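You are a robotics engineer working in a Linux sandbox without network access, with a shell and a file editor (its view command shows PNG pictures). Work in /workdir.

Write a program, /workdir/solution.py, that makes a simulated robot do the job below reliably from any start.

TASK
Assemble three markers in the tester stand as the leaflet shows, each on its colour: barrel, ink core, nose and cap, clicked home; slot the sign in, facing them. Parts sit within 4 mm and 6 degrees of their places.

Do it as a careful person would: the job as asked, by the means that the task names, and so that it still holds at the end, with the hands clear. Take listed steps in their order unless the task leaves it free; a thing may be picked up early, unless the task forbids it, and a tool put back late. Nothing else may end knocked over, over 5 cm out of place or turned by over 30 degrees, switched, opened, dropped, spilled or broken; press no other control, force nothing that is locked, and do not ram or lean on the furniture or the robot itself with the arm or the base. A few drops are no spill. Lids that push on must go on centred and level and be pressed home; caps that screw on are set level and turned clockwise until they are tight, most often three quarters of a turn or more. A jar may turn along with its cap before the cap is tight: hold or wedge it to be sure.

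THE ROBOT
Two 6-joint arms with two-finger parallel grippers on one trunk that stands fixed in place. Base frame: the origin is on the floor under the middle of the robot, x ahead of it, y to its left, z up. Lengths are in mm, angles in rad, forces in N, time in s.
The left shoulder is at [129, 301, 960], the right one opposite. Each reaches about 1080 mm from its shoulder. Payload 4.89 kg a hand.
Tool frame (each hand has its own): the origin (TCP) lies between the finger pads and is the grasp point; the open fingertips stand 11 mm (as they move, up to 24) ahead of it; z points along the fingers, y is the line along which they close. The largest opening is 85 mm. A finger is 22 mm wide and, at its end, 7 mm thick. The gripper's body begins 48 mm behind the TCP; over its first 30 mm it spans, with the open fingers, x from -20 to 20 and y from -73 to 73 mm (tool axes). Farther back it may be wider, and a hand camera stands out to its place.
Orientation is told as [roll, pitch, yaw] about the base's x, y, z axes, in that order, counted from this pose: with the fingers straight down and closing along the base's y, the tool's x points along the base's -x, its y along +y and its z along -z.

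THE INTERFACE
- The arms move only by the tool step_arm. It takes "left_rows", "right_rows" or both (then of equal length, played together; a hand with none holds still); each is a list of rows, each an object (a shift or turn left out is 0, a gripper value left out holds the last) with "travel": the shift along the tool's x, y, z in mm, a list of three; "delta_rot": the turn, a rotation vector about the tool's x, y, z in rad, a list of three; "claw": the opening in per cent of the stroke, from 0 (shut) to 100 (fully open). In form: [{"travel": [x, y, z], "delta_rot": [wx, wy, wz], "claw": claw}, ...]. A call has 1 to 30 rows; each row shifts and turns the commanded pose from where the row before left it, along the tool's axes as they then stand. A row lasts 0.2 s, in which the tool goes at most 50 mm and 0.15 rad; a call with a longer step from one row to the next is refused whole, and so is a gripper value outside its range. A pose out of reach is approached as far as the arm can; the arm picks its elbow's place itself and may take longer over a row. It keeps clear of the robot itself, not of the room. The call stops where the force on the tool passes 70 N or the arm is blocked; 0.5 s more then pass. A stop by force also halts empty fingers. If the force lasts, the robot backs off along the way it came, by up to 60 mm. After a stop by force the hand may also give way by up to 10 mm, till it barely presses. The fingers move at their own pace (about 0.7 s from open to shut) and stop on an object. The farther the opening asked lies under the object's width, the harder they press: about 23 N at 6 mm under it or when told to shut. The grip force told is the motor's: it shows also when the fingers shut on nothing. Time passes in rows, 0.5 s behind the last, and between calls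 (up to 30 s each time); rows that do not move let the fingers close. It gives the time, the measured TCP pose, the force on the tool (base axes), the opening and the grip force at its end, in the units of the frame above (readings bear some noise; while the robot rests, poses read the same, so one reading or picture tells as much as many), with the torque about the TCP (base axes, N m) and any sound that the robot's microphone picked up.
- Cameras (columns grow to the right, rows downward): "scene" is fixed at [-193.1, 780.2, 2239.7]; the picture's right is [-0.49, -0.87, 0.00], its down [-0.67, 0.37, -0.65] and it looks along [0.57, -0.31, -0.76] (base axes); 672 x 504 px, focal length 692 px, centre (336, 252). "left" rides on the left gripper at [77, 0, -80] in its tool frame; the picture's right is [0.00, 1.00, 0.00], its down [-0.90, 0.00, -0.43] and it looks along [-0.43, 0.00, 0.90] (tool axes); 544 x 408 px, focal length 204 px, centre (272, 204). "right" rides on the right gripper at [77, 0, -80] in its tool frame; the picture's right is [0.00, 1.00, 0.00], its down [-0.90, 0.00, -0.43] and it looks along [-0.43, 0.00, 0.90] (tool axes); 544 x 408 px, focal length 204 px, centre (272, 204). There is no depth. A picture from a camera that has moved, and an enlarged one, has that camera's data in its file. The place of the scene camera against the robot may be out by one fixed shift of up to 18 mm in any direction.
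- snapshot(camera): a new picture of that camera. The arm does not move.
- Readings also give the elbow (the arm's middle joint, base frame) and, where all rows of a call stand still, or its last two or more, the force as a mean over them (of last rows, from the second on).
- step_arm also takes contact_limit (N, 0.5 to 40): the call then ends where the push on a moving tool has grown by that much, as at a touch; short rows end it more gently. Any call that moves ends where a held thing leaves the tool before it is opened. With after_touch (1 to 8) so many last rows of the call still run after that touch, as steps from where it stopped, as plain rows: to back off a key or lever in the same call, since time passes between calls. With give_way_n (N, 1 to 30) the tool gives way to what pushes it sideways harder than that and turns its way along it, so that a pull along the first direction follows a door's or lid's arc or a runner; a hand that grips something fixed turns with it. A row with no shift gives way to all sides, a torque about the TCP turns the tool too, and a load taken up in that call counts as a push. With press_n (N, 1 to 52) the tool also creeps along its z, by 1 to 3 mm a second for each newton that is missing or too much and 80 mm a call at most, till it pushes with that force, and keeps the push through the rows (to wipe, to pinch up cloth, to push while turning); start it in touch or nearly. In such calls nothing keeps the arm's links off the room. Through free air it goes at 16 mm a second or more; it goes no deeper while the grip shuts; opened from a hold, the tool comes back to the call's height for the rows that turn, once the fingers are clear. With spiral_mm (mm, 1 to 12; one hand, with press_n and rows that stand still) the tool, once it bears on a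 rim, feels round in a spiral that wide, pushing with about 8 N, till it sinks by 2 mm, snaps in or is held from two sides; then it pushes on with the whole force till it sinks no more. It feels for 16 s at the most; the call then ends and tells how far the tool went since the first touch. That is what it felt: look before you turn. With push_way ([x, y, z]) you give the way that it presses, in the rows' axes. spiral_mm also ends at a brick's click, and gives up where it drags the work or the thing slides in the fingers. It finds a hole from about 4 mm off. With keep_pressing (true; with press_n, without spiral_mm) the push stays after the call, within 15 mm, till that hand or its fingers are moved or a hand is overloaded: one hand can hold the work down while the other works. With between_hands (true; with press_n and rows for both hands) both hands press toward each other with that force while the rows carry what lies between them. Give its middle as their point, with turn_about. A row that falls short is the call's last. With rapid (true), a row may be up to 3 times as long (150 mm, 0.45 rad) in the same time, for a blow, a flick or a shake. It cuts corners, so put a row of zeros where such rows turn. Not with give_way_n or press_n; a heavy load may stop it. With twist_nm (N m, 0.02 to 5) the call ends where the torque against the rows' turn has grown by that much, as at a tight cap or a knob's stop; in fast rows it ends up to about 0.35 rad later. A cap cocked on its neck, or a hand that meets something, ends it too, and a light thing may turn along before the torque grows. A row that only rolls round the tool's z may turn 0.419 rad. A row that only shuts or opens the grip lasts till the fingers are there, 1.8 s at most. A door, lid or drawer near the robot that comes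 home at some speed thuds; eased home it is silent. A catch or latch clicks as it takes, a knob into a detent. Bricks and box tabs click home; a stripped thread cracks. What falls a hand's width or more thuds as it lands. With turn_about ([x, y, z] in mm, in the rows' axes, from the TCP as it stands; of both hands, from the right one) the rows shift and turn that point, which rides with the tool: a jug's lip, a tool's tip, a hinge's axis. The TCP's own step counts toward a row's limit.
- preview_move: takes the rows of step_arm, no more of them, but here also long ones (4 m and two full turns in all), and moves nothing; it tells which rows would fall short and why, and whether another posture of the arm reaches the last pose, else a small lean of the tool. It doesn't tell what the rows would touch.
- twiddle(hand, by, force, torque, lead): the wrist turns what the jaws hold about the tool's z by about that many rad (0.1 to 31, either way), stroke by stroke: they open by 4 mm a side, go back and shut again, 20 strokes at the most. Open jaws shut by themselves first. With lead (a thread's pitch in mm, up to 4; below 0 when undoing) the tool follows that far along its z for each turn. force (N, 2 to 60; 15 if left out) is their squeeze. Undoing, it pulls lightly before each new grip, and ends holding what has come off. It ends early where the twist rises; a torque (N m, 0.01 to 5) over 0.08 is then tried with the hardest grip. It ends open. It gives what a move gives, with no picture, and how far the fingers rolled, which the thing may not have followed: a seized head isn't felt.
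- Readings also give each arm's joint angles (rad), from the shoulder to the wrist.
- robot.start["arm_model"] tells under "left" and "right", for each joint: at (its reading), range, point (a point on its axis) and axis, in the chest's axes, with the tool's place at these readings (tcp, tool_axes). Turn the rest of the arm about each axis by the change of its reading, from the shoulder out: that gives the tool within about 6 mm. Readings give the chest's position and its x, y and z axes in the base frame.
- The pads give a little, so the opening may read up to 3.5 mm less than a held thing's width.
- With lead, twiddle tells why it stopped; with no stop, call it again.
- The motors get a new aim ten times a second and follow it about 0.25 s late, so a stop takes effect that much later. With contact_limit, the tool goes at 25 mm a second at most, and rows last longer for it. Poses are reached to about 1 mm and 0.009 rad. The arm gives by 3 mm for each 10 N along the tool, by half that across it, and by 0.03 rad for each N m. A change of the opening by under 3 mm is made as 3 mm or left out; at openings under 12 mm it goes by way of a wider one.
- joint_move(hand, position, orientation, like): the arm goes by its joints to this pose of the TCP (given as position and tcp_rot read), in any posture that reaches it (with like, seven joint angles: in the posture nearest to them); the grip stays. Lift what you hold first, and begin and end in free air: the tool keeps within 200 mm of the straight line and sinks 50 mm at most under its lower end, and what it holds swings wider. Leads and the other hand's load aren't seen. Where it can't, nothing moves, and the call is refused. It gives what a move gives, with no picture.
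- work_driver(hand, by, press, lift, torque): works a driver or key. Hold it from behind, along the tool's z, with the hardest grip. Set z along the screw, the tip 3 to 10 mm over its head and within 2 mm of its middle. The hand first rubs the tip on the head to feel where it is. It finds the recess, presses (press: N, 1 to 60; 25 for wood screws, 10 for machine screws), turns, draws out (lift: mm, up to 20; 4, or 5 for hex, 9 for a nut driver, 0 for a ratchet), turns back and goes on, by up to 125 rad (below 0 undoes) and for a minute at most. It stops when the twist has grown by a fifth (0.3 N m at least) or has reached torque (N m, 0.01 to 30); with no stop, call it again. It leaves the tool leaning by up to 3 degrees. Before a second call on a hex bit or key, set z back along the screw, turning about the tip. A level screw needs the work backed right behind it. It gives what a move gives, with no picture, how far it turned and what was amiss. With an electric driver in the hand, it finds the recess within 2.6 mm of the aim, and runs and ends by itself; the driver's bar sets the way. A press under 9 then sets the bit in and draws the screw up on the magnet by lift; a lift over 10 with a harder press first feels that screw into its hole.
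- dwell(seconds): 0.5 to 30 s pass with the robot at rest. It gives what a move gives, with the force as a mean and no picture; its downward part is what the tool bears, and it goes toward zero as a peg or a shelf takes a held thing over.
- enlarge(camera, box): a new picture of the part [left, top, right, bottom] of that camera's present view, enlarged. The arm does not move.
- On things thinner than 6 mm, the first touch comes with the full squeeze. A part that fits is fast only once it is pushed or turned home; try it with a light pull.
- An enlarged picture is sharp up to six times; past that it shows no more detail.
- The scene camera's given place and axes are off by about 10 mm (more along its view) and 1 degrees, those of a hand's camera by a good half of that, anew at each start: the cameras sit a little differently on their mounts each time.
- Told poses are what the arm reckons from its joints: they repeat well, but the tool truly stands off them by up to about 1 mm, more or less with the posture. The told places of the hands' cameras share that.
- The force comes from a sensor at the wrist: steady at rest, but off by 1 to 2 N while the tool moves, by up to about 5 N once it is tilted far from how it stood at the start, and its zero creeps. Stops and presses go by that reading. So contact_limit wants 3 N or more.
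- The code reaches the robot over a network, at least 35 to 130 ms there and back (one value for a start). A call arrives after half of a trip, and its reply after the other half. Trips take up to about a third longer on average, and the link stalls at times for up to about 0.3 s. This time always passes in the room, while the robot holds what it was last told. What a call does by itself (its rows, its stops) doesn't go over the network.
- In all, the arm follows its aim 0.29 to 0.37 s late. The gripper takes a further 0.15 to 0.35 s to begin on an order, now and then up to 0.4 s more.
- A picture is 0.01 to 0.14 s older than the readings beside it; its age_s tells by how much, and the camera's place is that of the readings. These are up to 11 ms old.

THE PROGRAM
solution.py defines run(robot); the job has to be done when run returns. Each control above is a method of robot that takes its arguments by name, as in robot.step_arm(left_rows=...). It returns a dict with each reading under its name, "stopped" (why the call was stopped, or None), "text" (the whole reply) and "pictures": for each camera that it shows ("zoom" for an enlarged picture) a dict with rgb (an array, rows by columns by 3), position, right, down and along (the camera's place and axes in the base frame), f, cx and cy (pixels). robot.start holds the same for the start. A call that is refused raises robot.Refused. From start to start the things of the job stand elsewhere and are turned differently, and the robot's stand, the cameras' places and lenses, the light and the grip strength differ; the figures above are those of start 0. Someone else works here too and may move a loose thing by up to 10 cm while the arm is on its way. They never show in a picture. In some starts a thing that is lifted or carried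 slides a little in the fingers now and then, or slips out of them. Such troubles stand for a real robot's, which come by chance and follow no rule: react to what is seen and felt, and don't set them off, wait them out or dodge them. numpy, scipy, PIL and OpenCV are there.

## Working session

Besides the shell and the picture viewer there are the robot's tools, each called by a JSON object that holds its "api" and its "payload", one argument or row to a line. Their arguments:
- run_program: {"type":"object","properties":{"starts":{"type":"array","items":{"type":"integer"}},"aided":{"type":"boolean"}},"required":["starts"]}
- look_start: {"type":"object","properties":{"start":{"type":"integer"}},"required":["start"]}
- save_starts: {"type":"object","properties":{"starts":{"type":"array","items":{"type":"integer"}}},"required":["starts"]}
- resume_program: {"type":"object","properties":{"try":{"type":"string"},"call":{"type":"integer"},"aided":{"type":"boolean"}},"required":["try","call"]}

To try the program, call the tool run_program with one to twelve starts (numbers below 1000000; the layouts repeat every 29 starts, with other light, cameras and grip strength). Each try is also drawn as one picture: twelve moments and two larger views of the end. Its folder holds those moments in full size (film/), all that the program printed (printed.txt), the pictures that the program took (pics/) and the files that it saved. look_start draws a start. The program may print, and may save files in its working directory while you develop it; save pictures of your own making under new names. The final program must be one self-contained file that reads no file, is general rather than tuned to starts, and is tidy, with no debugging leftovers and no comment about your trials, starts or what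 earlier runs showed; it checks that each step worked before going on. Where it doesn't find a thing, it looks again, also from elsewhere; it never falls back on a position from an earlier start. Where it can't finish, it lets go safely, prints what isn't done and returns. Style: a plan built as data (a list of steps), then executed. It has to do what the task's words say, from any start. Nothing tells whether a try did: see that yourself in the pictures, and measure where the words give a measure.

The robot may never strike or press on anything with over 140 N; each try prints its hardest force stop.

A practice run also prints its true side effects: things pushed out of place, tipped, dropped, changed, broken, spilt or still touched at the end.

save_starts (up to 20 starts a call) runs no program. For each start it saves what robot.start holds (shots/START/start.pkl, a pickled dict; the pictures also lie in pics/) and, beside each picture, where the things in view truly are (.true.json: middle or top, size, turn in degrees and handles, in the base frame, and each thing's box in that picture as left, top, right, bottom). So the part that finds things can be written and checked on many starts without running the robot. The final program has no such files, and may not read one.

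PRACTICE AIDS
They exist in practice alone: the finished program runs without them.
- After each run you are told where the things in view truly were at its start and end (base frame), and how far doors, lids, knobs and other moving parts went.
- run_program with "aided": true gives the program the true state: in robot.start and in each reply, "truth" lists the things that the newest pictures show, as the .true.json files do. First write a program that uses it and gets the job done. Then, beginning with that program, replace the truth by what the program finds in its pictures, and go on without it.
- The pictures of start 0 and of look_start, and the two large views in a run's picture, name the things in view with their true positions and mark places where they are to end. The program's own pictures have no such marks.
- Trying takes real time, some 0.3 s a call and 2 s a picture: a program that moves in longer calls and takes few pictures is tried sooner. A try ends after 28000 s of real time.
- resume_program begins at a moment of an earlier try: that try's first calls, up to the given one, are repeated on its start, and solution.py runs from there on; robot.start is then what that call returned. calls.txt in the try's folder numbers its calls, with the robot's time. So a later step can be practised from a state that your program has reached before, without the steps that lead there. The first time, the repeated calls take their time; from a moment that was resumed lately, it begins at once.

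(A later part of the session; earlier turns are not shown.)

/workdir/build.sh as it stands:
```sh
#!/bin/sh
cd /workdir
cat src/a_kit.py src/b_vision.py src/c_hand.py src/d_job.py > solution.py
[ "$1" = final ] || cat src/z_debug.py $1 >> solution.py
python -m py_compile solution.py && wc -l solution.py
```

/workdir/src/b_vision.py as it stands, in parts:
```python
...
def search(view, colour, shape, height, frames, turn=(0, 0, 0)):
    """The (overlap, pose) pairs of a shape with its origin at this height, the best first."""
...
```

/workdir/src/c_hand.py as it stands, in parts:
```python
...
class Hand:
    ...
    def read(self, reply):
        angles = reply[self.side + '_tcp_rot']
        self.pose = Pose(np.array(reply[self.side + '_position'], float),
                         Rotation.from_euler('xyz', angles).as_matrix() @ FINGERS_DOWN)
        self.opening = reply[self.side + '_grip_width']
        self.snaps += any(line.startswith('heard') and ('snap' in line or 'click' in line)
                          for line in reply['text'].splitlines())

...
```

```bash
cd /workdir && cat src/z_debug.py dev/vw.py dev/off2.py; ls runs; ls runs/013_start5 | head -30
```

```text
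# ================= debug wrapper (development only) =================
import functools, pickle, sys, time
np.set_printoptions(precision=2, suppress=True, linewidth=200)
_LOG=open('log.txt','w',buffering=1); _VIEWS=[]; _T=[0]; _N=[0]; _TRUTH={}
def _log(*a): print('%6.1f #%d'%(_T[0],_N[0]),*a,file=_LOG)
_read=Hand.read
def _r(self,reply):
    _read(self,reply); _T[0]=reply['time_s']; self.F=np.array(reply[self.side+'_wrist_force']); self.gf=reply[self.side+'_grip_force']
    ex=[l[:220] for l in reply['text'].split('\n') if not l.startswith(('time_s','left_','right_','chest','left joints','right joints')) and 'changed by as much' not in l and l.strip()]
    if ex and reply['time_s']>0: _log('   TEXT',ex)
Hand.read=_r
_refine=refine
def refine(views,colour,shape,start,*a,**k):
    pose,share=_refine(views,colour,shape,start,*a,**k); who=sys._getframe(1).f_code.co_name
    if who not in('search','solve_mount'):
        _log('    refine',who,colour,'d',start.local(pose.origin),'deg',np.degrees(turn_between(start.frame,pose.frame)),'share %.2f'%share,'at',pose.origin)
        for v in views:
            if hasattr(v,'marks'): v.marks.append((who,v.project(border(v,shape,pose)[0])))
    return pose,share
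_look=Hand.look
def _l(self,*a,**k):
    v=_look(self,*a,**k); v.marks=[]; v.who=sys._getframe(1).f_code.co_name; v.n=len(_VIEWS); _VIEWS.append((v.who,_N[0],np.clip(v.rgb,0,255).astype('uint8'),tuple(v.camera),v.focal,v.centre,v.marks,tuple(self.pose))); _log('   look',v.n,v.who); return v
Hand.look=_l
def _wrap(cls,name,after):
    f=getattr(cls,name)
    @functools.wraps(f)
    def g(self,*a,**k):
        r=f(self,*a,**k); _log('  ',name,after(self,r,*a,**k)); return r
    setattr(cls,name,g)
_wrap(Hand,'feel',lambda s,r,p,*a,**k:'%s err %s F %s w %.1f'%(r,s.pose.origin-p.origin,s.F,s.opening))
_wrap(Hand,'press',lambda s,r,f,*a,**k:'%s z %.1f F %s snaps %d'%(f,s.pose.origin[2],s.F,s.snaps))
_wrap(Hand,'grip',lambda s,r,o:'%s w %.1f f %.1f'%(o,s.opening,s.gf))
_wrap(Hand,'settle',lambda s,r,p,about=offset(),**k:'err %s deg %s stretch %.0f'%(s.pose.at(about.origin)-p.at(about.origin),np.degrees(turn_between(p.frame,s.pose.frame)),s.stretch(p)))
_wrap(Job,'lower_in',lambda s,r,part,e:'%s %s foot %.1f'%(part.name,r,s.foot_height()))
_wrap(Job,'lower_sign',lambda s,r,e:'%s foot %.1f'%(r,s.foot_height()))
_wrap(Job,'is_seated',lambda s,r,part,c:'%s %s %s'%(c,part.name,r))
_wrap(Job,'take',lambda s,r,part,c,p:'%s %s %s'%(c,part.name,r))
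_wrap(Job,'spot_part',lambda s,r,v,part,c:'%s %s view %d %s'%(c,part.name,v.n,[p.origin.round().tolist() for p in r]))
_wrap(Job,'spot_stand',lambda s,r,v,h:'%s %s'%(r,s.stand.origin if r else h))
_solve=solve_mount
def solve_mount(*a):
    r=_solve(*a); _log('mount',r[0].origin,np.degrees(turn_between(np.eye(3),r[0].frame)),'stand',r[1].origin,np.degrees(turn_between(np.eye(3),r[1].frame)),'scatter %.2f'%r[2]); return r
class _Robot:
    def __init__(s,r): s._r=r; s.start=r.start; s.Refused=r.Refused
    def __getattr__(s,n):
        f=getattr(s._r,n)
        def g(**k):
            _N[0]+=1; r=f(**k)
            for t in r.get('truth',[]):
                o=_TRUTH.get(t['name'])
                if o and np.abs(np.array(o['centre'])-t['centre']).max()>1.5: _log('      TRUTH',t['name'],t['centre'],t['tilt'],t['yaw'])
                _TRUTH[t['name']]=t
            return r
        return g
_run=run
def run(robot):
    try: _run(_Robot(robot))
    finally: pickle.dump(_VIEWS,open('views.pkl','wb'))
import pickle,sys,numpy as np,cv2,glob
sys.path.insert(0,'dev'); from show import mont
d=glob.glob('runs/'+sys.argv[1]+'*')[0]; V=pickle.load(open(d+'/views.pkl','rb')); N=len(V); idx=eval(sys.argv[2]); cols=int(sys.argv[3]) if len(sys.argv)>3 else 3; w=int(sys.argv[4]) if len(sys.argv)>4 else 480
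ims=[]
for i in idx:
    who,n,rgb,cam,f,c,marks,pose=V[i]; im=np.clip(rgb*1.3,0,255).astype('uint8')
    for k,(m,px) in enumerate(marks):
        for u,v in px: im[int(round(v)),int(round(u))]=[(255,255,0),(255,0,255),(0,255,255)][k%3]
    cv2.putText(im,'%d %s #%d'%(i%N,who,n),(3,18),0,0.6,(255,255,0),1); ims.append(im)
cv2.imwrite('v/a.png',mont(ims,cols,w,w*3//4)[...,::-1])
import pickle,glob,sys,time
for f in ('a_kit','b_vision','c_hand','d_job'): exec(open('src/%s.py'%f).read())
sys.path.insert(0,'dev'); from show import mont
np.set_printoptions(precision=2, suppress=True, linewidth=170)
def views(run):
    d=glob.glob('runs/'+run+'*')[0]; out=[]
    for who,n,rgb,cam,f,c,marks,pose in pickle.load(open(d+'/views.pkl','rb')):
        v=View(rgb.astype(np.float32),Pose(*cam),f,c); v.who=who; v.tool=Pose(*pose); out.append(v)
    return out
003_start3
004_start3
005_start0
006_start3
007_start3
008_start3
009_start3
010_start1
010_start5
010_start8
011_start10
011_start2
011_start4
011_start6
011_start7
011_start9
012_start1
013_start5
calls.txt
film
film.png
log.txt
pics
printed.txt
solution.py
views.pkl
```

```bash
cd /workdir && ./build.sh && cat > dev/chk.py <<'EOF'
import sys,glob,re
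for d in sorted(glob.glob('runs/'+sys.argv[1]+'*')):
    L=open(d+'/log.txt').read().splitlines() if glob.glob(d+'/log.txt') else []
    P=open(d+'/printed.txt').read().strip().replace('\n',' | ')[:400]
    print('==',d,L[-1][:14] if L else '',P)
    for l in L:
        if re.search(r'False|left the tool|thud|slid|slip|blocked|force on',l) and 'feel False' not in l: print('   ',l[:230])
EOF
python dev/chk.py 013
```

```text
1019 solution.py
== runs/013_start5  535.2 #373    All steps done.
     242.6 #173    take red nose False
     248.2 #177    take red nose False
     448.1 #315    take blue cap False
```

{"api": "run_program", "payload": {
  "starts": [11,12,13,14,15,16],
  "aided": true
}}

```text
start 11: the program ran to its end; ended at 214 s after 154 calls; force stops 0; side effects: none; picture: runs/014_start11/film.png
truly, at the start (base frame, mm): red marker barrel middle [820.0, 550.0, 796.0], turned -90.0 degrees; red ink core middle [745.0, 630.0, 800.0], turned -90.0 degrees; green marker barrel middle [670.0, 550.0, 796.0], turned -90.0 degrees; green ink core middle [820.0, 630.0, 800.0], turned -90.0 degrees; blue marker barrel middle [745.0, 550.0, 796.0], turned -90.0 degrees; blue ink core middle [670.0, 630.0, 800.0], turned -90.0 degrees; tester sign middle [896.0, 577.0, 844.0], turned -90.0 degrees; red marker nose middle [820.0, 150.0, 783.0], turned -90.0 degrees; red jumbo cap middle [670.0, 70.0, 782.0], turned -90.0 degrees; green marker nose middle [745.0, 150.0, 783.0], turned -90.0 degrees; green jumbo cap middle [820.0, 70.0, 782.0], turned -90.0 degrees; blue marker nose middle [670.0, 150.0, 783.0], turned -90.0 degrees; blue jumbo cap middle [745.0, 70.0, 782.0], turned -90.0 degrees
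truly, at the end (base frame, mm): red marker barrel middle [844.0, 408.0, 806.0], turned -90.0 degrees; red ink core middle [844.0, 408.0, 814.0], turned -90.0 degrees; green marker barrel middle [844.0, 349.0, 806.0], turned -90.0 degrees; green ink core middle [819.0, 631.0, 800.0], turned -90.0 degrees; blue marker barrel middle [845.0, 292.0, 806.0], turned -90.0 degrees; blue ink core middle [670.0, 630.0, 800.0], turned -90.0 degrees; tester sign middle [896.0, 577.0, 844.0], turned -90.0 degrees; red marker nose middle [820.0, 150.0, 783.0], turned -90.0 degrees; red jumbo cap middle [670.0, 70.0, 782.0], turned -90.0 degrees; green marker nose middle [745.0, 150.0, 783.0], turned -90.0 degrees; green jumbo cap middle [820.0, 70.0, 782.0], turned -90.0 degrees; blue marker nose middle [670.0, 150.0, 783.0], turned -90.0 degrees; blue jumbo cap middle [745.0, 70.0, 782.0], turned -90.0 degrees; marker kit board middle [785.0, 350.0, 757.0], turned -90.0 degrees; tester stand middle [863.0, 350.0, 771.0], turned -90.0 degrees
Could not fit the green ink core: its place in the stand is not to be made out.
Not done: fit the green ink core; fit the blue ink core; fit the red nose; fit the green nose; fit the blue nose; fit the red cap; fit the green cap; fit the blue cap; slot the sign in.

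start 12: the program ran to its end; ended at 581 s after 383 calls; force stops 0; side effects: none; picture: runs/014_start12/film.png
truly, at the start (base frame, mm): red marker barrel middle [820.0, 450.0, 796.0], turned -90.0 degrees; red ink core middle [745.0, 530.0, 800.0], turned -90.0 degrees; green marker barrel middle [670.0, 450.0, 796.0], turned -90.0 degrees; green ink core middle [820.0, 530.0, 800.0], turned -90.0 degrees; blue marker barrel middle [745.0, 450.0, 796.0], turned -90.0 degrees; blue ink core middle [670.0, 530.0, 800.0], turned -90.0 degrees; tester sign middle [896.0, 477.0, 844.0], turned -90.0 degrees; red marker nose middle [820.0, 50.0, 783.0], turned -90.0 degrees; red jumbo cap middle [670.0, -30.0, 782.0], turned -90.0 degrees; green marker nose middle [745.0, 50.0, 783.0], turned -90.0 degrees; green jumbo cap middle [820.0, -30.0, 782.0], turned -90.0 degrees; blue marker nose middle [670.0, 50.0, 783.0], turned -90.0 degrees; blue jumbo cap middle [745.0, -30.0, 782.0], turned -90.0 degrees; marker kit board middle [785.0, 250.0, 757.0], turned -90.0 degrees
truly, at the end (base frame, mm): red marker barrel middle [845.0, 308.0, 806.0], turned -90.0 degrees; red ink core middle [845.0, 307.0, 814.0], turned -90.0 degrees; green marker barrel middle [845.0, 250.0, 806.0], turned -90.0 degrees; green ink core middle [844.0, 250.0, 814.0], turned -90.0 degrees; blue marker barrel middle [845.0, 192.0, 806.0], turned -90.0 degrees; blue ink core middle [844.0, 193.0, 814.0], turned -90.0 degrees; tester sign middle [894.0, 251.0, 854.0], turned -90.0 degrees; red marker nose middle [845.0, 308.0, 863.0], turned -90.0 degrees; red jumbo cap middle [845.0, 308.0, 876.0], turned -90.0 degrees; green marker nose middle [845.0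, 250.0, 863.0], turned -90.0 degrees; green jumbo cap middle [845.0, 250.0, 876.0], turned -90.0 degrees; blue marker nose middle [845.0, 192.0, 863.0], turned -90.0 degrees; blue jumbo cap middle [845.0, 192.0, 876.0], turned -91.0 degrees; marker kit board middle [785.0, 250.0, 757.0], turned -90.0 degrees; tester stand middle [863.0, 250.0, 771.0], turned -90.0 degrees
All steps done.

start 13: the program ran to its end; ended at 468 s after 293 calls; force stops 0; side effects: none; picture: runs/014_start13/film.png
truly, at the start (base frame, mm): red marker barrel middle [820.0, 500.0, 796.0], turned -90.0 degrees; red ink core middle [745.0, 580.0, 800.0], turned -90.0 degrees; green marker barrel middle [670.0, 500.0, 796.0], turned -90.0 degrees; green ink core middle [820.0, 580.0, 800.0], turned -90.0 degrees; blue marker barrel middle [745.0, 500.0, 796.0], turned -90.0 degrees; blue ink core middle [670.0, 580.0, 800.0], turned -90.0 degrees; tester sign middle [896.0, 527.0, 844.0], turned -90.0 degrees; red marker nose middle [820.0, 100.0, 783.0], turned -90.0 degrees; red jumbo cap middle [670.0, 20.0, 782.0], turned -90.0 degrees; green marker nose middle [745.0, 100.0, 783.0], turned -90.0 degrees; green jumbo cap middle [820.0, 20.0, 782.0], turned -90.0 degrees; blue marker nose middle [670.0, 100.0, 783.0], turned -90.0 degrees; blue jumbo cap middle [745.0, 20.0, 782.0], turned -90.0 degrees; marker kit board middle [785.0, 300.0, 757.0], turned -90.0 degrees
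truly, at the end (base frame, mm): red marker barrel middle [844.0, 358.0, 806.0], turned -89.0 degrees; red ink core middle [844.0, 358.0, 814.0], turned -90.0 degrees; green marker barrel middle [844.0, 300.0, 806.0], turned -90.0 degrees; green ink core middle [844.0, 300.0, 814.0], turned -90.0 degrees; blue marker barrel middle [844.0, 243.0, 806.0], turned -88.0 degrees; blue ink core middle [844.0, 242.0, 814.0], turned -88.0 degrees; tester sign middle [896.0, 527.0, 844.0], turned -90.0 degrees; red marker nose middle [844.0, 358.0, 863.0], turned -90.0 degrees; red jumbo cap middle [844.0, 358.0, 876.0], turned -90.0 degrees; green marker nose middle [844.0, 300.0, 863.0], turned -90.0 degrees; green jumbo cap middle [1017.0, 186.0, 751.0], turned -172.0 degrees; blue marker nose middle [844.0, 242.0, 863.0], turned -106.0 degrees; blue jumbo cap middle [745.0, 20.0, 782.0], turned -90.0 degrees; marker kit board middle [785.0, 300.0, 757.0], turned -90.0 degrees; tester stand middle [863.0, 300.0, 771.0], turned -90.0 degrees
Could not fit the green cap: a move was stopped on its way.
Not done: fit the green cap; fit the blue cap; slot the sign in.

start 14: the program ran to its end; ended at 569 s after 371 calls; force stops 0; side effects: none; picture: runs/014_start14/film.png
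truly, at the start (base frame, mm): red marker barrel middle [820.0, 500.0, 796.0], turned -90.0 degrees; red ink core middle [745.0, 580.0, 800.0], turned -90.0 degrees; green marker barrel middle [670.0, 500.0, 796.0], turned -90.0 degrees; green ink core middle [820.0, 580.0, 800.0], turned -90.0 degrees; blue marker barrel middle [745.0, 500.0, 796.0], turned -90.0 degrees; blue ink core middle [670.0, 580.0, 800.0], turned -90.0 degrees; tester sign middle [896.0, 527.0, 844.0], turned -90.0 degrees; red marker nose middle [820.0, 100.0, 783.0], turned -90.0 degrees; red jumbo cap middle [670.0, 20.0, 782.0], turned -90.0 degrees; green marker nose middle [745.0, 100.0, 783.0], turned -90.0 degrees; green jumbo cap middle [820.0, 20.0, 782.0], turned -90.0 degrees; blue marker nose middle [670.0, 100.0, 783.0], turned -90.0 degrees; blue jumbo cap middle [745.0, 20.0, 782.0], turned -90.0 degrees
truly, at the end (base frame, mm): red marker barrel middle [845.0, 358.0, 806.0], turned -90.0 degrees; red ink core middle [844.0, 358.0, 814.0], turned -90.0 degrees; green marker barrel middle [845.0, 300.0, 806.0], turned -90.0 degrees; green ink core middle [844.0, 300.0, 814.0], turned -90.0 degrees; blue marker barrel middle [845.0, 242.0, 806.0], turned -90.0 degrees; blue ink core middle [844.0, 242.0, 814.0], turned -90.0 degrees; tester sign middle [894.0, 301.0, 854.0], turned -90.0 degrees; red marker nose middle [845.0, 358.0, 863.0], turned -90.0 degrees; red jumbo cap middle [845.0, 358.0, 876.0], turned -90.0 degrees; green marker nose middle [845.0, 300.0, 863.0], turned -90.0 degrees; green jumbo cap middle [845.0, 300.0, 876.0], turned -90.0 degrees; blue marker nose middle [845.0, 242.0, 863.0], turned -90.0 degrees; blue jumbo cap middle [845.0, 242.0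, 876.0], turned -90.0 degrees; marker kit board middle [785.0, 300.0, 757.0], turned -90.0 degrees; tester stand middle [863.0, 300.0, 771.0], turned -90.0 degrees
All steps done.

start 15: the program ran to its end; ended at 549 s after 377 calls; force stops 0; side effects: none; picture: runs/014_start15/film.png
truly, at the start (base frame, mm): red marker barrel middle [820.0, 500.0, 796.0], turned -90.0 degrees; red ink core middle [745.0, 580.0, 800.0], turned -90.0 degrees; green marker barrel middle [670.0, 500.0, 796.0], turned -90.0 degrees; green ink core middle [820.0, 580.0, 800.0], turned -90.0 degrees; blue marker barrel middle [745.0, 500.0, 796.0], turned -90.0 degrees; blue ink core middle [670.0, 580.0, 800.0], turned -90.0 degrees; tester sign middle [896.0, 527.0, 844.0], turned -90.0 degrees; red marker nose middle [820.0, 100.0, 783.0], turned -90.0 degrees; red jumbo cap middle [670.0, 20.0, 782.0], turned -90.0 degrees; green marker nose middle [745.0, 100.0, 783.0], turned -90.0 degrees; green jumbo cap middle [820.0, 20.0, 782.0], turned -90.0 degrees; blue marker nose middle [670.0, 100.0, 783.0], turned -90.0 degrees; blue jumbo cap middle [745.0, 20.0, 782.0], turned -90.0 degrees; marker kit board middle [785.0, 300.0, 757.0], turned -90.0 degrees
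truly, at the end (base frame, mm): red marker barrel middle [845.0, 358.0, 806.0], turned -90.0 degrees; red ink core middle [846.0, 359.0, 814.0], turned -90.0 degrees; green marker barrel middle [845.0, 300.0, 806.0], turned -90.0 degrees; green ink core middle [845.0, 299.0, 814.0], turned -90.0 degrees; blue marker barrel middle [845.0, 242.0, 806.0], turned -90.0 degrees; blue ink core middle [845.0, 242.0, 814.0], turned -90.0 degrees; tester sign middle [895.0, 301.0, 854.0], turned -90.0 degrees; red marker nose middle [845.0, 358.0, 863.0], turned -90.0 degrees; red jumbo cap middle [845.0, 358.0, 876.0], turned -90.0 degrees; green marker nose middle [845.0, 300.0, 863.0], turned -90.0 degrees; green jumbo cap middle [845.0, 300.0, 876.0], turned -90.0 degrees; blue marker nose middle [845.0, 242.0, 863.0], turned -90.0 degrees; blue jumbo cap middle [845.0, 242.0, 876.0], turned -90.0 degrees; marker kit board middle [785.0, 300.0, 757.0], turned -90.0 degrees; tester stand middle [863.0, 300.0, 771.0], turned -90.0 degrees
All steps done.

start 16: the program ran to its end; ended at 213 s after 146 calls; force stops 0; side effects: none; picture: runs/014_start16/film.png
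truly, at the start (base frame, mm): red marker barrel middle [820.0, 500.0, 796.0], turned -90.0 degrees; red ink core middle [745.0, 580.0, 800.0], turned -90.0 degrees; green marker barrel middle [670.0, 500.0, 796.0], turned -90.0 degrees; green ink core middle [820.0, 580.0, 800.0], turned -90.0 degrees; blue marker barrel middle [745.0, 500.0, 796.0], turned -90.0 degrees; blue ink core middle [670.0, 580.0, 800.0], turned -90.0 degrees; tester sign middle [896.0, 527.0, 844.0], turned -90.0 degrees; red marker nose middle [820.0, 100.0, 783.0], turned -90.0 degrees; red jumbo cap middle [670.0, 20.0, 782.0], turned -90.0 degrees; green marker nose middle [745.0, 100.0, 783.0], turned -90.0 degrees; green jumbo cap middle [820.0, 20.0, 782.0], turned -90.0 degrees; blue marker nose middle [670.0, 100.0, 783.0], turned -90.0 degrees; blue jumbo cap middle [745.0, 20.0, 782.0], turned -90.0 degrees
truly, at the end (base frame, mm): red marker barrel middle [844.0, 358.0, 806.0], turned -78.0 degrees; red ink core middle [745.0, 581.0, 800.0], turned -90.0 degrees; green marker barrel middle [844.0, 300.0, 806.0], turned -90.0 degrees; green ink core middle [820.0, 580.0, 800.0], turned -90.0 degrees; blue marker barrel middle [844.0, 242.0, 806.0], turned -90.0 degrees; blue ink core middle [670.0, 580.0, 800.0], turned -90.0 degrees; tester sign middle [896.0, 527.0, 844.0], turned -90.0 degrees; red marker nose middle [820.0, 100.0, 783.0], turned -90.0 degrees; red jumbo cap middle [670.0, 20.0, 782.0], turned -90.0 degrees; green marker nose middle [745.0, 100.0, 783.0], turned -90.0 degrees; green jumbo cap middle [820.0, 20.0, 782.0], turned -90.0 degrees; blue marker nose middle [670.0, 100.0, 783.0], turned -90.0 degrees; blue jumbo cap middle [745.0, 20.0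, 782.0], turned -90.0 degrees; marker kit board middle [785.0, 300.0, 757.0], turned -90.0 degrees; tester stand middle [863.0, 300.0, 771.0], turned -90.0 degrees
Could not fit the red ink core: its place in the stand is not to be made out.
Not done: fit the red ink core; fit the green ink core; fit the blue ink core; fit the red nose; fit the green nose; fit the blue nose; fit the red cap; fit the green cap; fit the blue cap; slot the sign in.
```

```bash
cd /workdir && python dev/chk.py 014; echo; tail -42 runs/014_start11/log.txt | cut -c1-200
```

```text
== runs/014_start11  208.9 #152    Could not fit the green ink core: its place in the stand is not to be made out. | Not done: fit the green ink core; fit the blue ink core; fit the red nose; fit the green nose; fit the blue nose; fit the red cap; fit the green cap; fit the blue cap; slot the sign in.
== runs/014_start12  572.2 #379    All steps done.
     245.6 #168    take red nose False
     251.5 #172    take red nose False
== runs/014_start13  462.6 #291    Could not fit the green cap: a move was stopped on its way. | Not done: fit the green cap; fit the blue cap; slot the sign in.
     243.4 #158    take red nose False
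     249.5 #162    take red nose False
     448.9 #286    TEXT ['heard: thud', 'stopped in row 5 (left hand): the held thing left the tool; the commanded pose is now the measured one']
== runs/014_start14  560.2 #367    All steps done.
     257.0 #170    take red nose False
     258.5 #172    take red nose False
     264.5 #176    take red nose False
     474.1 #314    take blue cap False
     475.6 #316    take blue cap False
== runs/014_start15  539.9 #373    All steps done.
     257.9 #185    take red nose False
     263.6 #189    take red nose False
== runs/014_start16  207.6 #144    Could not fit the red ink core: its place in the stand is not to be made out. | Not done: fit the red ink core; fit the green ink core; fit the blue ink core; fit the red nose; fit the green nose; fit the blue nose; fit the red cap; fit the green cap; fit the blue cap; slot the sign in.

 169.1 #122     refine is_seated red d [ 0.36 -0.26 -0.  ] deg [-0. -0.  0.] share 1.00 at [844.16 408.1  793.88]
 169.1 #122     refine is_seated red d [-0.    0.44 -0.92] deg [-0. -0. -0.] share 1.00 at [844.16 408.54 792.95]
 169.1 #122    is_seated red ink core True
 169.1 #122    spot_part green ink core view 8 [[820.0, 630.0, 754.0]]
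 173.1 #125    look 35 take
 173.1 #125     refine take green d [-0.18 -0.06  0.05] deg [ 0.04  0.02 -0.  ] share 0.97 at [819.89 630.32 753.72]
 174.9 #127    look 36 take
 174.9 #127     refine take green d [-0.19  0.09  0.07] deg [ 0.03  0.02 -0.  ] share 0.99 at [819.69 630.4  753.8 ]
 177.0 #128    feel True err [ 0.14 -0.08  0.4 ] F [ 0.4 -0.4  0.3] w 32.8
 179.6 #130    settle err [0.04 0.22 0.3 ] deg [-0.1   0.08 -0.1 ] stretch 690
 181.0 #131    grip 0 w 12.3 f 26.8
 181.0 #132       TRUTH green ink core [820.0, 630.0, 825.0] 0 -90.0
 182.7 #132    take green ink core True
 182.7 #133       TRUTH green ink core [820.0, 631.0, 928.0] 0 -90.0
 184.8 #134       TRUTH green ink core [850.0, 350.0, 929.0] 0 -90.0
 187.4 #135    look 37 measure_hold
 187.4 #135     refine measure_hold green d [ 0.1  -0.   -0.21] deg [-0.05  0.05  0.  ] share 0.87 at [850.29 350.5  882.39]
 187.4 #136    look 38 measure_place
 187.4 #136     refine measure_place green d [4.75 2.76 0.  ] deg [-0. -0.  0.] share 0.31 at [848.57 353.13 793.88]
 187.4 #137       TRUTH green ink core [756.0, 351.0, 1002.0] 20 -90.0
 189.5 #138    look 39 overview
 189.5 #138    spot_stand True [843.84 350.14 793.88]
 189.5 #139       TRUTH green ink core [852.0, 350.0, 928.0] 1 -90.0
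 191.5 #140    look 40 measure_hold
 191.5 #140     refine measure_hold green d [ 0.09 -0.   -0.16] deg [-0.02  0.02  0.  ] share 0.87 at [852.45 350.4  881.13]
 191.5 #141    look 41 measure_place
 191.5 #141     refine measure_place green d [4.7 2.6 0. ] deg [-0. -0.  0.] share 0.30 at [848.53 352.75 793.88]
 191.5 #142       TRUTH green ink core [755.0, 351.0, 1003.0] 20 -90.0
 193.6 #143    look 42 overview
 193.6 #143    spot_stand True [843.65 350.26 793.88]
 193.6 #144       TRUTH green ink core [853.0, 351.0, 929.0] 1 -90.0
 195.6 #145    look 43 measure_hold
 195.6 #145     refine measure_hold green d [-0.08  0.09 -0.13] deg [ 0.02  0.1  -0.  ] share 0.88 at [853.55 351.17 882.3 ]
 195.6 #146    look 44 measure_place
 195.6 #146     refine measure_place green d [ 3.84  4.1  -0.  ] deg [ 0.  0. -0.] share 0.24 at [847.49 354.36 793.88]
 195.6 #147       TRUTH green ink core [756.0, 352.0, 1003.0] 20 -90.0
 197.8 #148    look 45 overview
 197.8 #148    spot_stand True [843.89 350.22 793.88]
 199.2 #150       TRUTH green ink core [820.0, 631.0, 924.0] 0 -90.0
 201.9 #151       TRUTH green ink core [819.0, 631.0, 800.0] 0 -90.0
 207.6 #151    feel True err [-1.   0.7  0.1] F [0.  0.  1.4] w 12.3
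 208.9 #152    grip 32.3 w 31.9 f 0.0
```

```bash
cd /workdir && tail -50 runs/014_start13/log.txt | cut -c1-260
```

```text
 386.0 #248     refine is_seated blue d [-0.   -0.03 -0.33] deg [0. 0. 0.] share 1.00 at [844.55 241.97 793.18]
 386.0 #248    is_seated blue nose True
 386.0 #248    spot_part red cap view 48 [[670.0, 20.0, 761.0]]
 390.4 #251    look 64 take
 390.4 #251     refine take red d [-0.01 -0.29  0.06] deg [ 0.02  0.07 -0.  ] share 0.95 at [670.11  19.39 760.96]
 392.5 #253    look 65 take
 392.5 #253     refine take red d [-0.11  0.16  0.14] deg [ 0.03  0.05 -0.  ] share 0.89 at [670.    19.56 761.11]
 395.3 #254    feel True err [-0.28  0.47  0.39] F [ 0.5 -0.1  0.6] w 42.5
 396.7 #255    settle err [-0.08  0.37 -0.31] deg [0.04 0.05 0.11] stretch 624
 398.1 #256    grip 0 w 22.6 f 26.8
 398.1 #257       TRUTH red jumbo cap [670.0, 20.0, 807.0] 0 -90.0
 399.9 #257    take red cap True
 399.9 #258       TRUTH red jumbo cap [670.0, 19.0, 939.0] 0 -90.0
 402.3 #259       TRUTH red jumbo cap [853.0, 358.0, 940.0] 0 -90.0
 405.5 #260    look 66 measure_hold
 405.5 #260     refine measure_hold red d [ 0.07 -0.05  0.43] deg [ 0.01 -0.05 -0.  ] share 0.76 at [852.93 357.13 919.44]
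 405.5 #261    look 67 measure_place
 405.5 #261     refine measure_place red d [0.04 0.14 0.  ] deg [-0. -0. -0.] share 0.98 at [844.3  357.75 793.5 ]
 405.5 #261     refine measure_place red d [0.05 0.38 0.08] deg [-0.04  0.14  0.  ] share 0.94 at [844.34 358.13 793.58]
 405.5 #262       TRUTH red jumbo cap [844.0, 359.0, 909.0] 0 -90.0
 414.7 #268       TRUTH red jumbo cap [846.0, 359.0, 909.0] 0 -90.0
 416.1 #268    settle err [ 0.93 -0.25 -0.04] deg [0.2  0.18 0.02] stretch 707
 416.1 #269       TRUTH red jumbo cap [846.0, 359.0, 877.0] 0 -90.0
 419.7 #269    feel False err [0.2  0.1  2.23] F [ 0.3 -0.3  1.6] w 22.6
 419.7 #269    lower_in cap True foot 62.7
 422.5 #270    TEXT ['heard: snap']
 422.5 #270    press 20 z 890.3 F [ 0.7 -0.4 16.8] snaps 4
 422.5 #271       TRUTH red marker nose [844.0, 358.0, 863.0] 0 -90.0
 422.5 #271       TRUTH red jumbo cap [844.0, 358.0, 876.0] 0 -90.0
 424.8 #271    grip 42.2 w 42.5 f 0.1
 429.6 #275    look 68 is_seated
 429.6 #275     refine is_seated red d [ 0.39  0.06 -0.  ] deg [ 0. -0.  0.] share 1.00 at [844.69 357.82 793.5 ]
 429.6 #275     refine is_seated red d [-0.   -0.07 -0.35] deg [ 0. -0. -0.] share 0.98 at [844.69 357.74 793.16]
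 429.6 #275    is_seated red cap True
 429.6 #275    spot_part green cap view 48 [[820.0, 20.0, 761.0]]
 434.4 #278    look 69 take
 434.4 #278     refine take green d [-0.3  -0.16  0.05] deg [ 0.02  0.04 -0.  ] share 0.96 at [820.04  19.6  760.95]
 436.5 #280    look 70 take
 436.5 #280     refine take green d [ 0.06 -0.13 -0.03] deg [ 0.   -0.02 -0.  ] share 0.96 at [820.1   19.48 760.92]
 439.3 #281    feel True err [0.58 0.04 0.88] F [0.6 0.1 1.1] w 42.5
 440.7 #282    settle err [-0.42 -0.16 -0.42] deg [-0.21 -0.08 -0.17] stretch 753
 443.0 #283    grip 0 w 22.6 f 27.0
 443.0 #284       TRUTH green jumbo cap [820.0, 20.0, 807.0] 0 -90.0
 444.8 #284    take green cap True
 444.8 #285       TRUTH green jumbo cap [820.0, 20.0, 938.0] 0 -90.0
 447.2 #286       TRUTH green jumbo cap [976.0, 173.0, 751.0] 90 16.0
 448.9 #286    TEXT ['heard: thud', 'stopped in row 5 (left hand): the held thing left the tool; the commanded pose is now the measured one']
 448.9 #287       TRUTH green jumbo cap [1017.0, 186.0, 751.0] 90 -172.0
 461.2 #290    feel True err [ 0.3 -0.2 -1.2] F [ 1.  -0.1  0.5] w 0.0
 462.6 #291    grip 20.0 w 20.0 f 0.1
```

```bash
cd /workdir && python dev/vw.py 014_start11 "[33,38,41,44,39,37]" 3 540
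```

```text
(no output)
```

View /workdir/v/a.png

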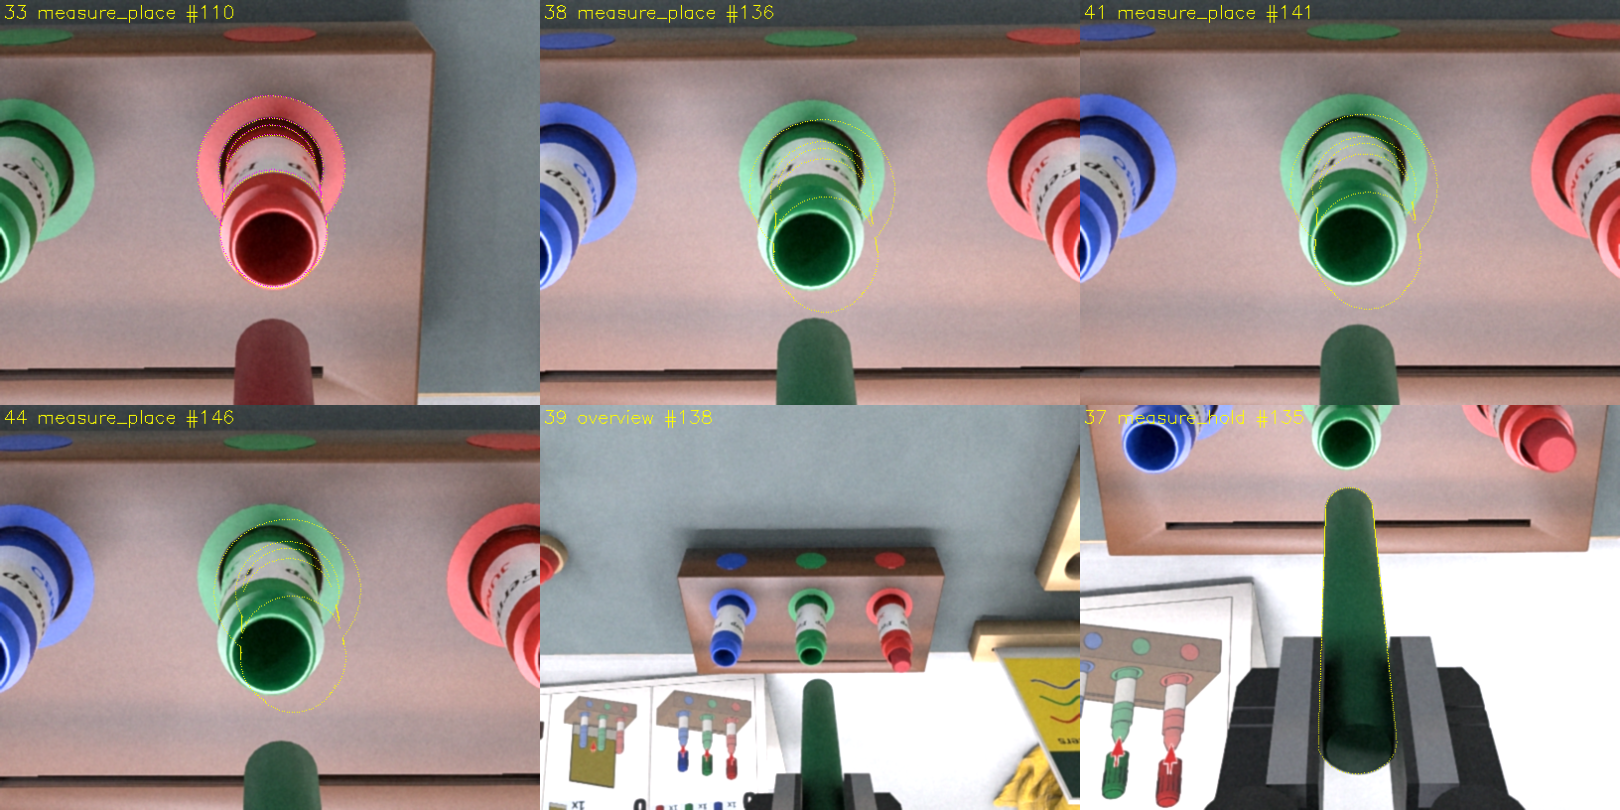

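```bash
cd /workdir && ls runs/014_start13/film; tail -8 runs/014_start13/calls.txt | cut -c1-300; ls start0/pics
```

```text
00_0s.png
01_24s.png
02_50s.png
03_75s.png
04_100s.png
05_125s.png
06_157s.png
07_201s.png
08_253s.png
09_315s.png
10_393s.png
11_468s.png
286 448.9 s step_arm
287 450.4 s step_arm
288 452.4 s step_arm
289 459.2 s step_arm
290 461.2 s step_arm
291 462.6 s step_arm
292 465.2 s step_arm
293 468.2 s step_arm
000_left.json
000_left.png
000_right.json
000_right.png
000_scene.json
000_scene.png
```

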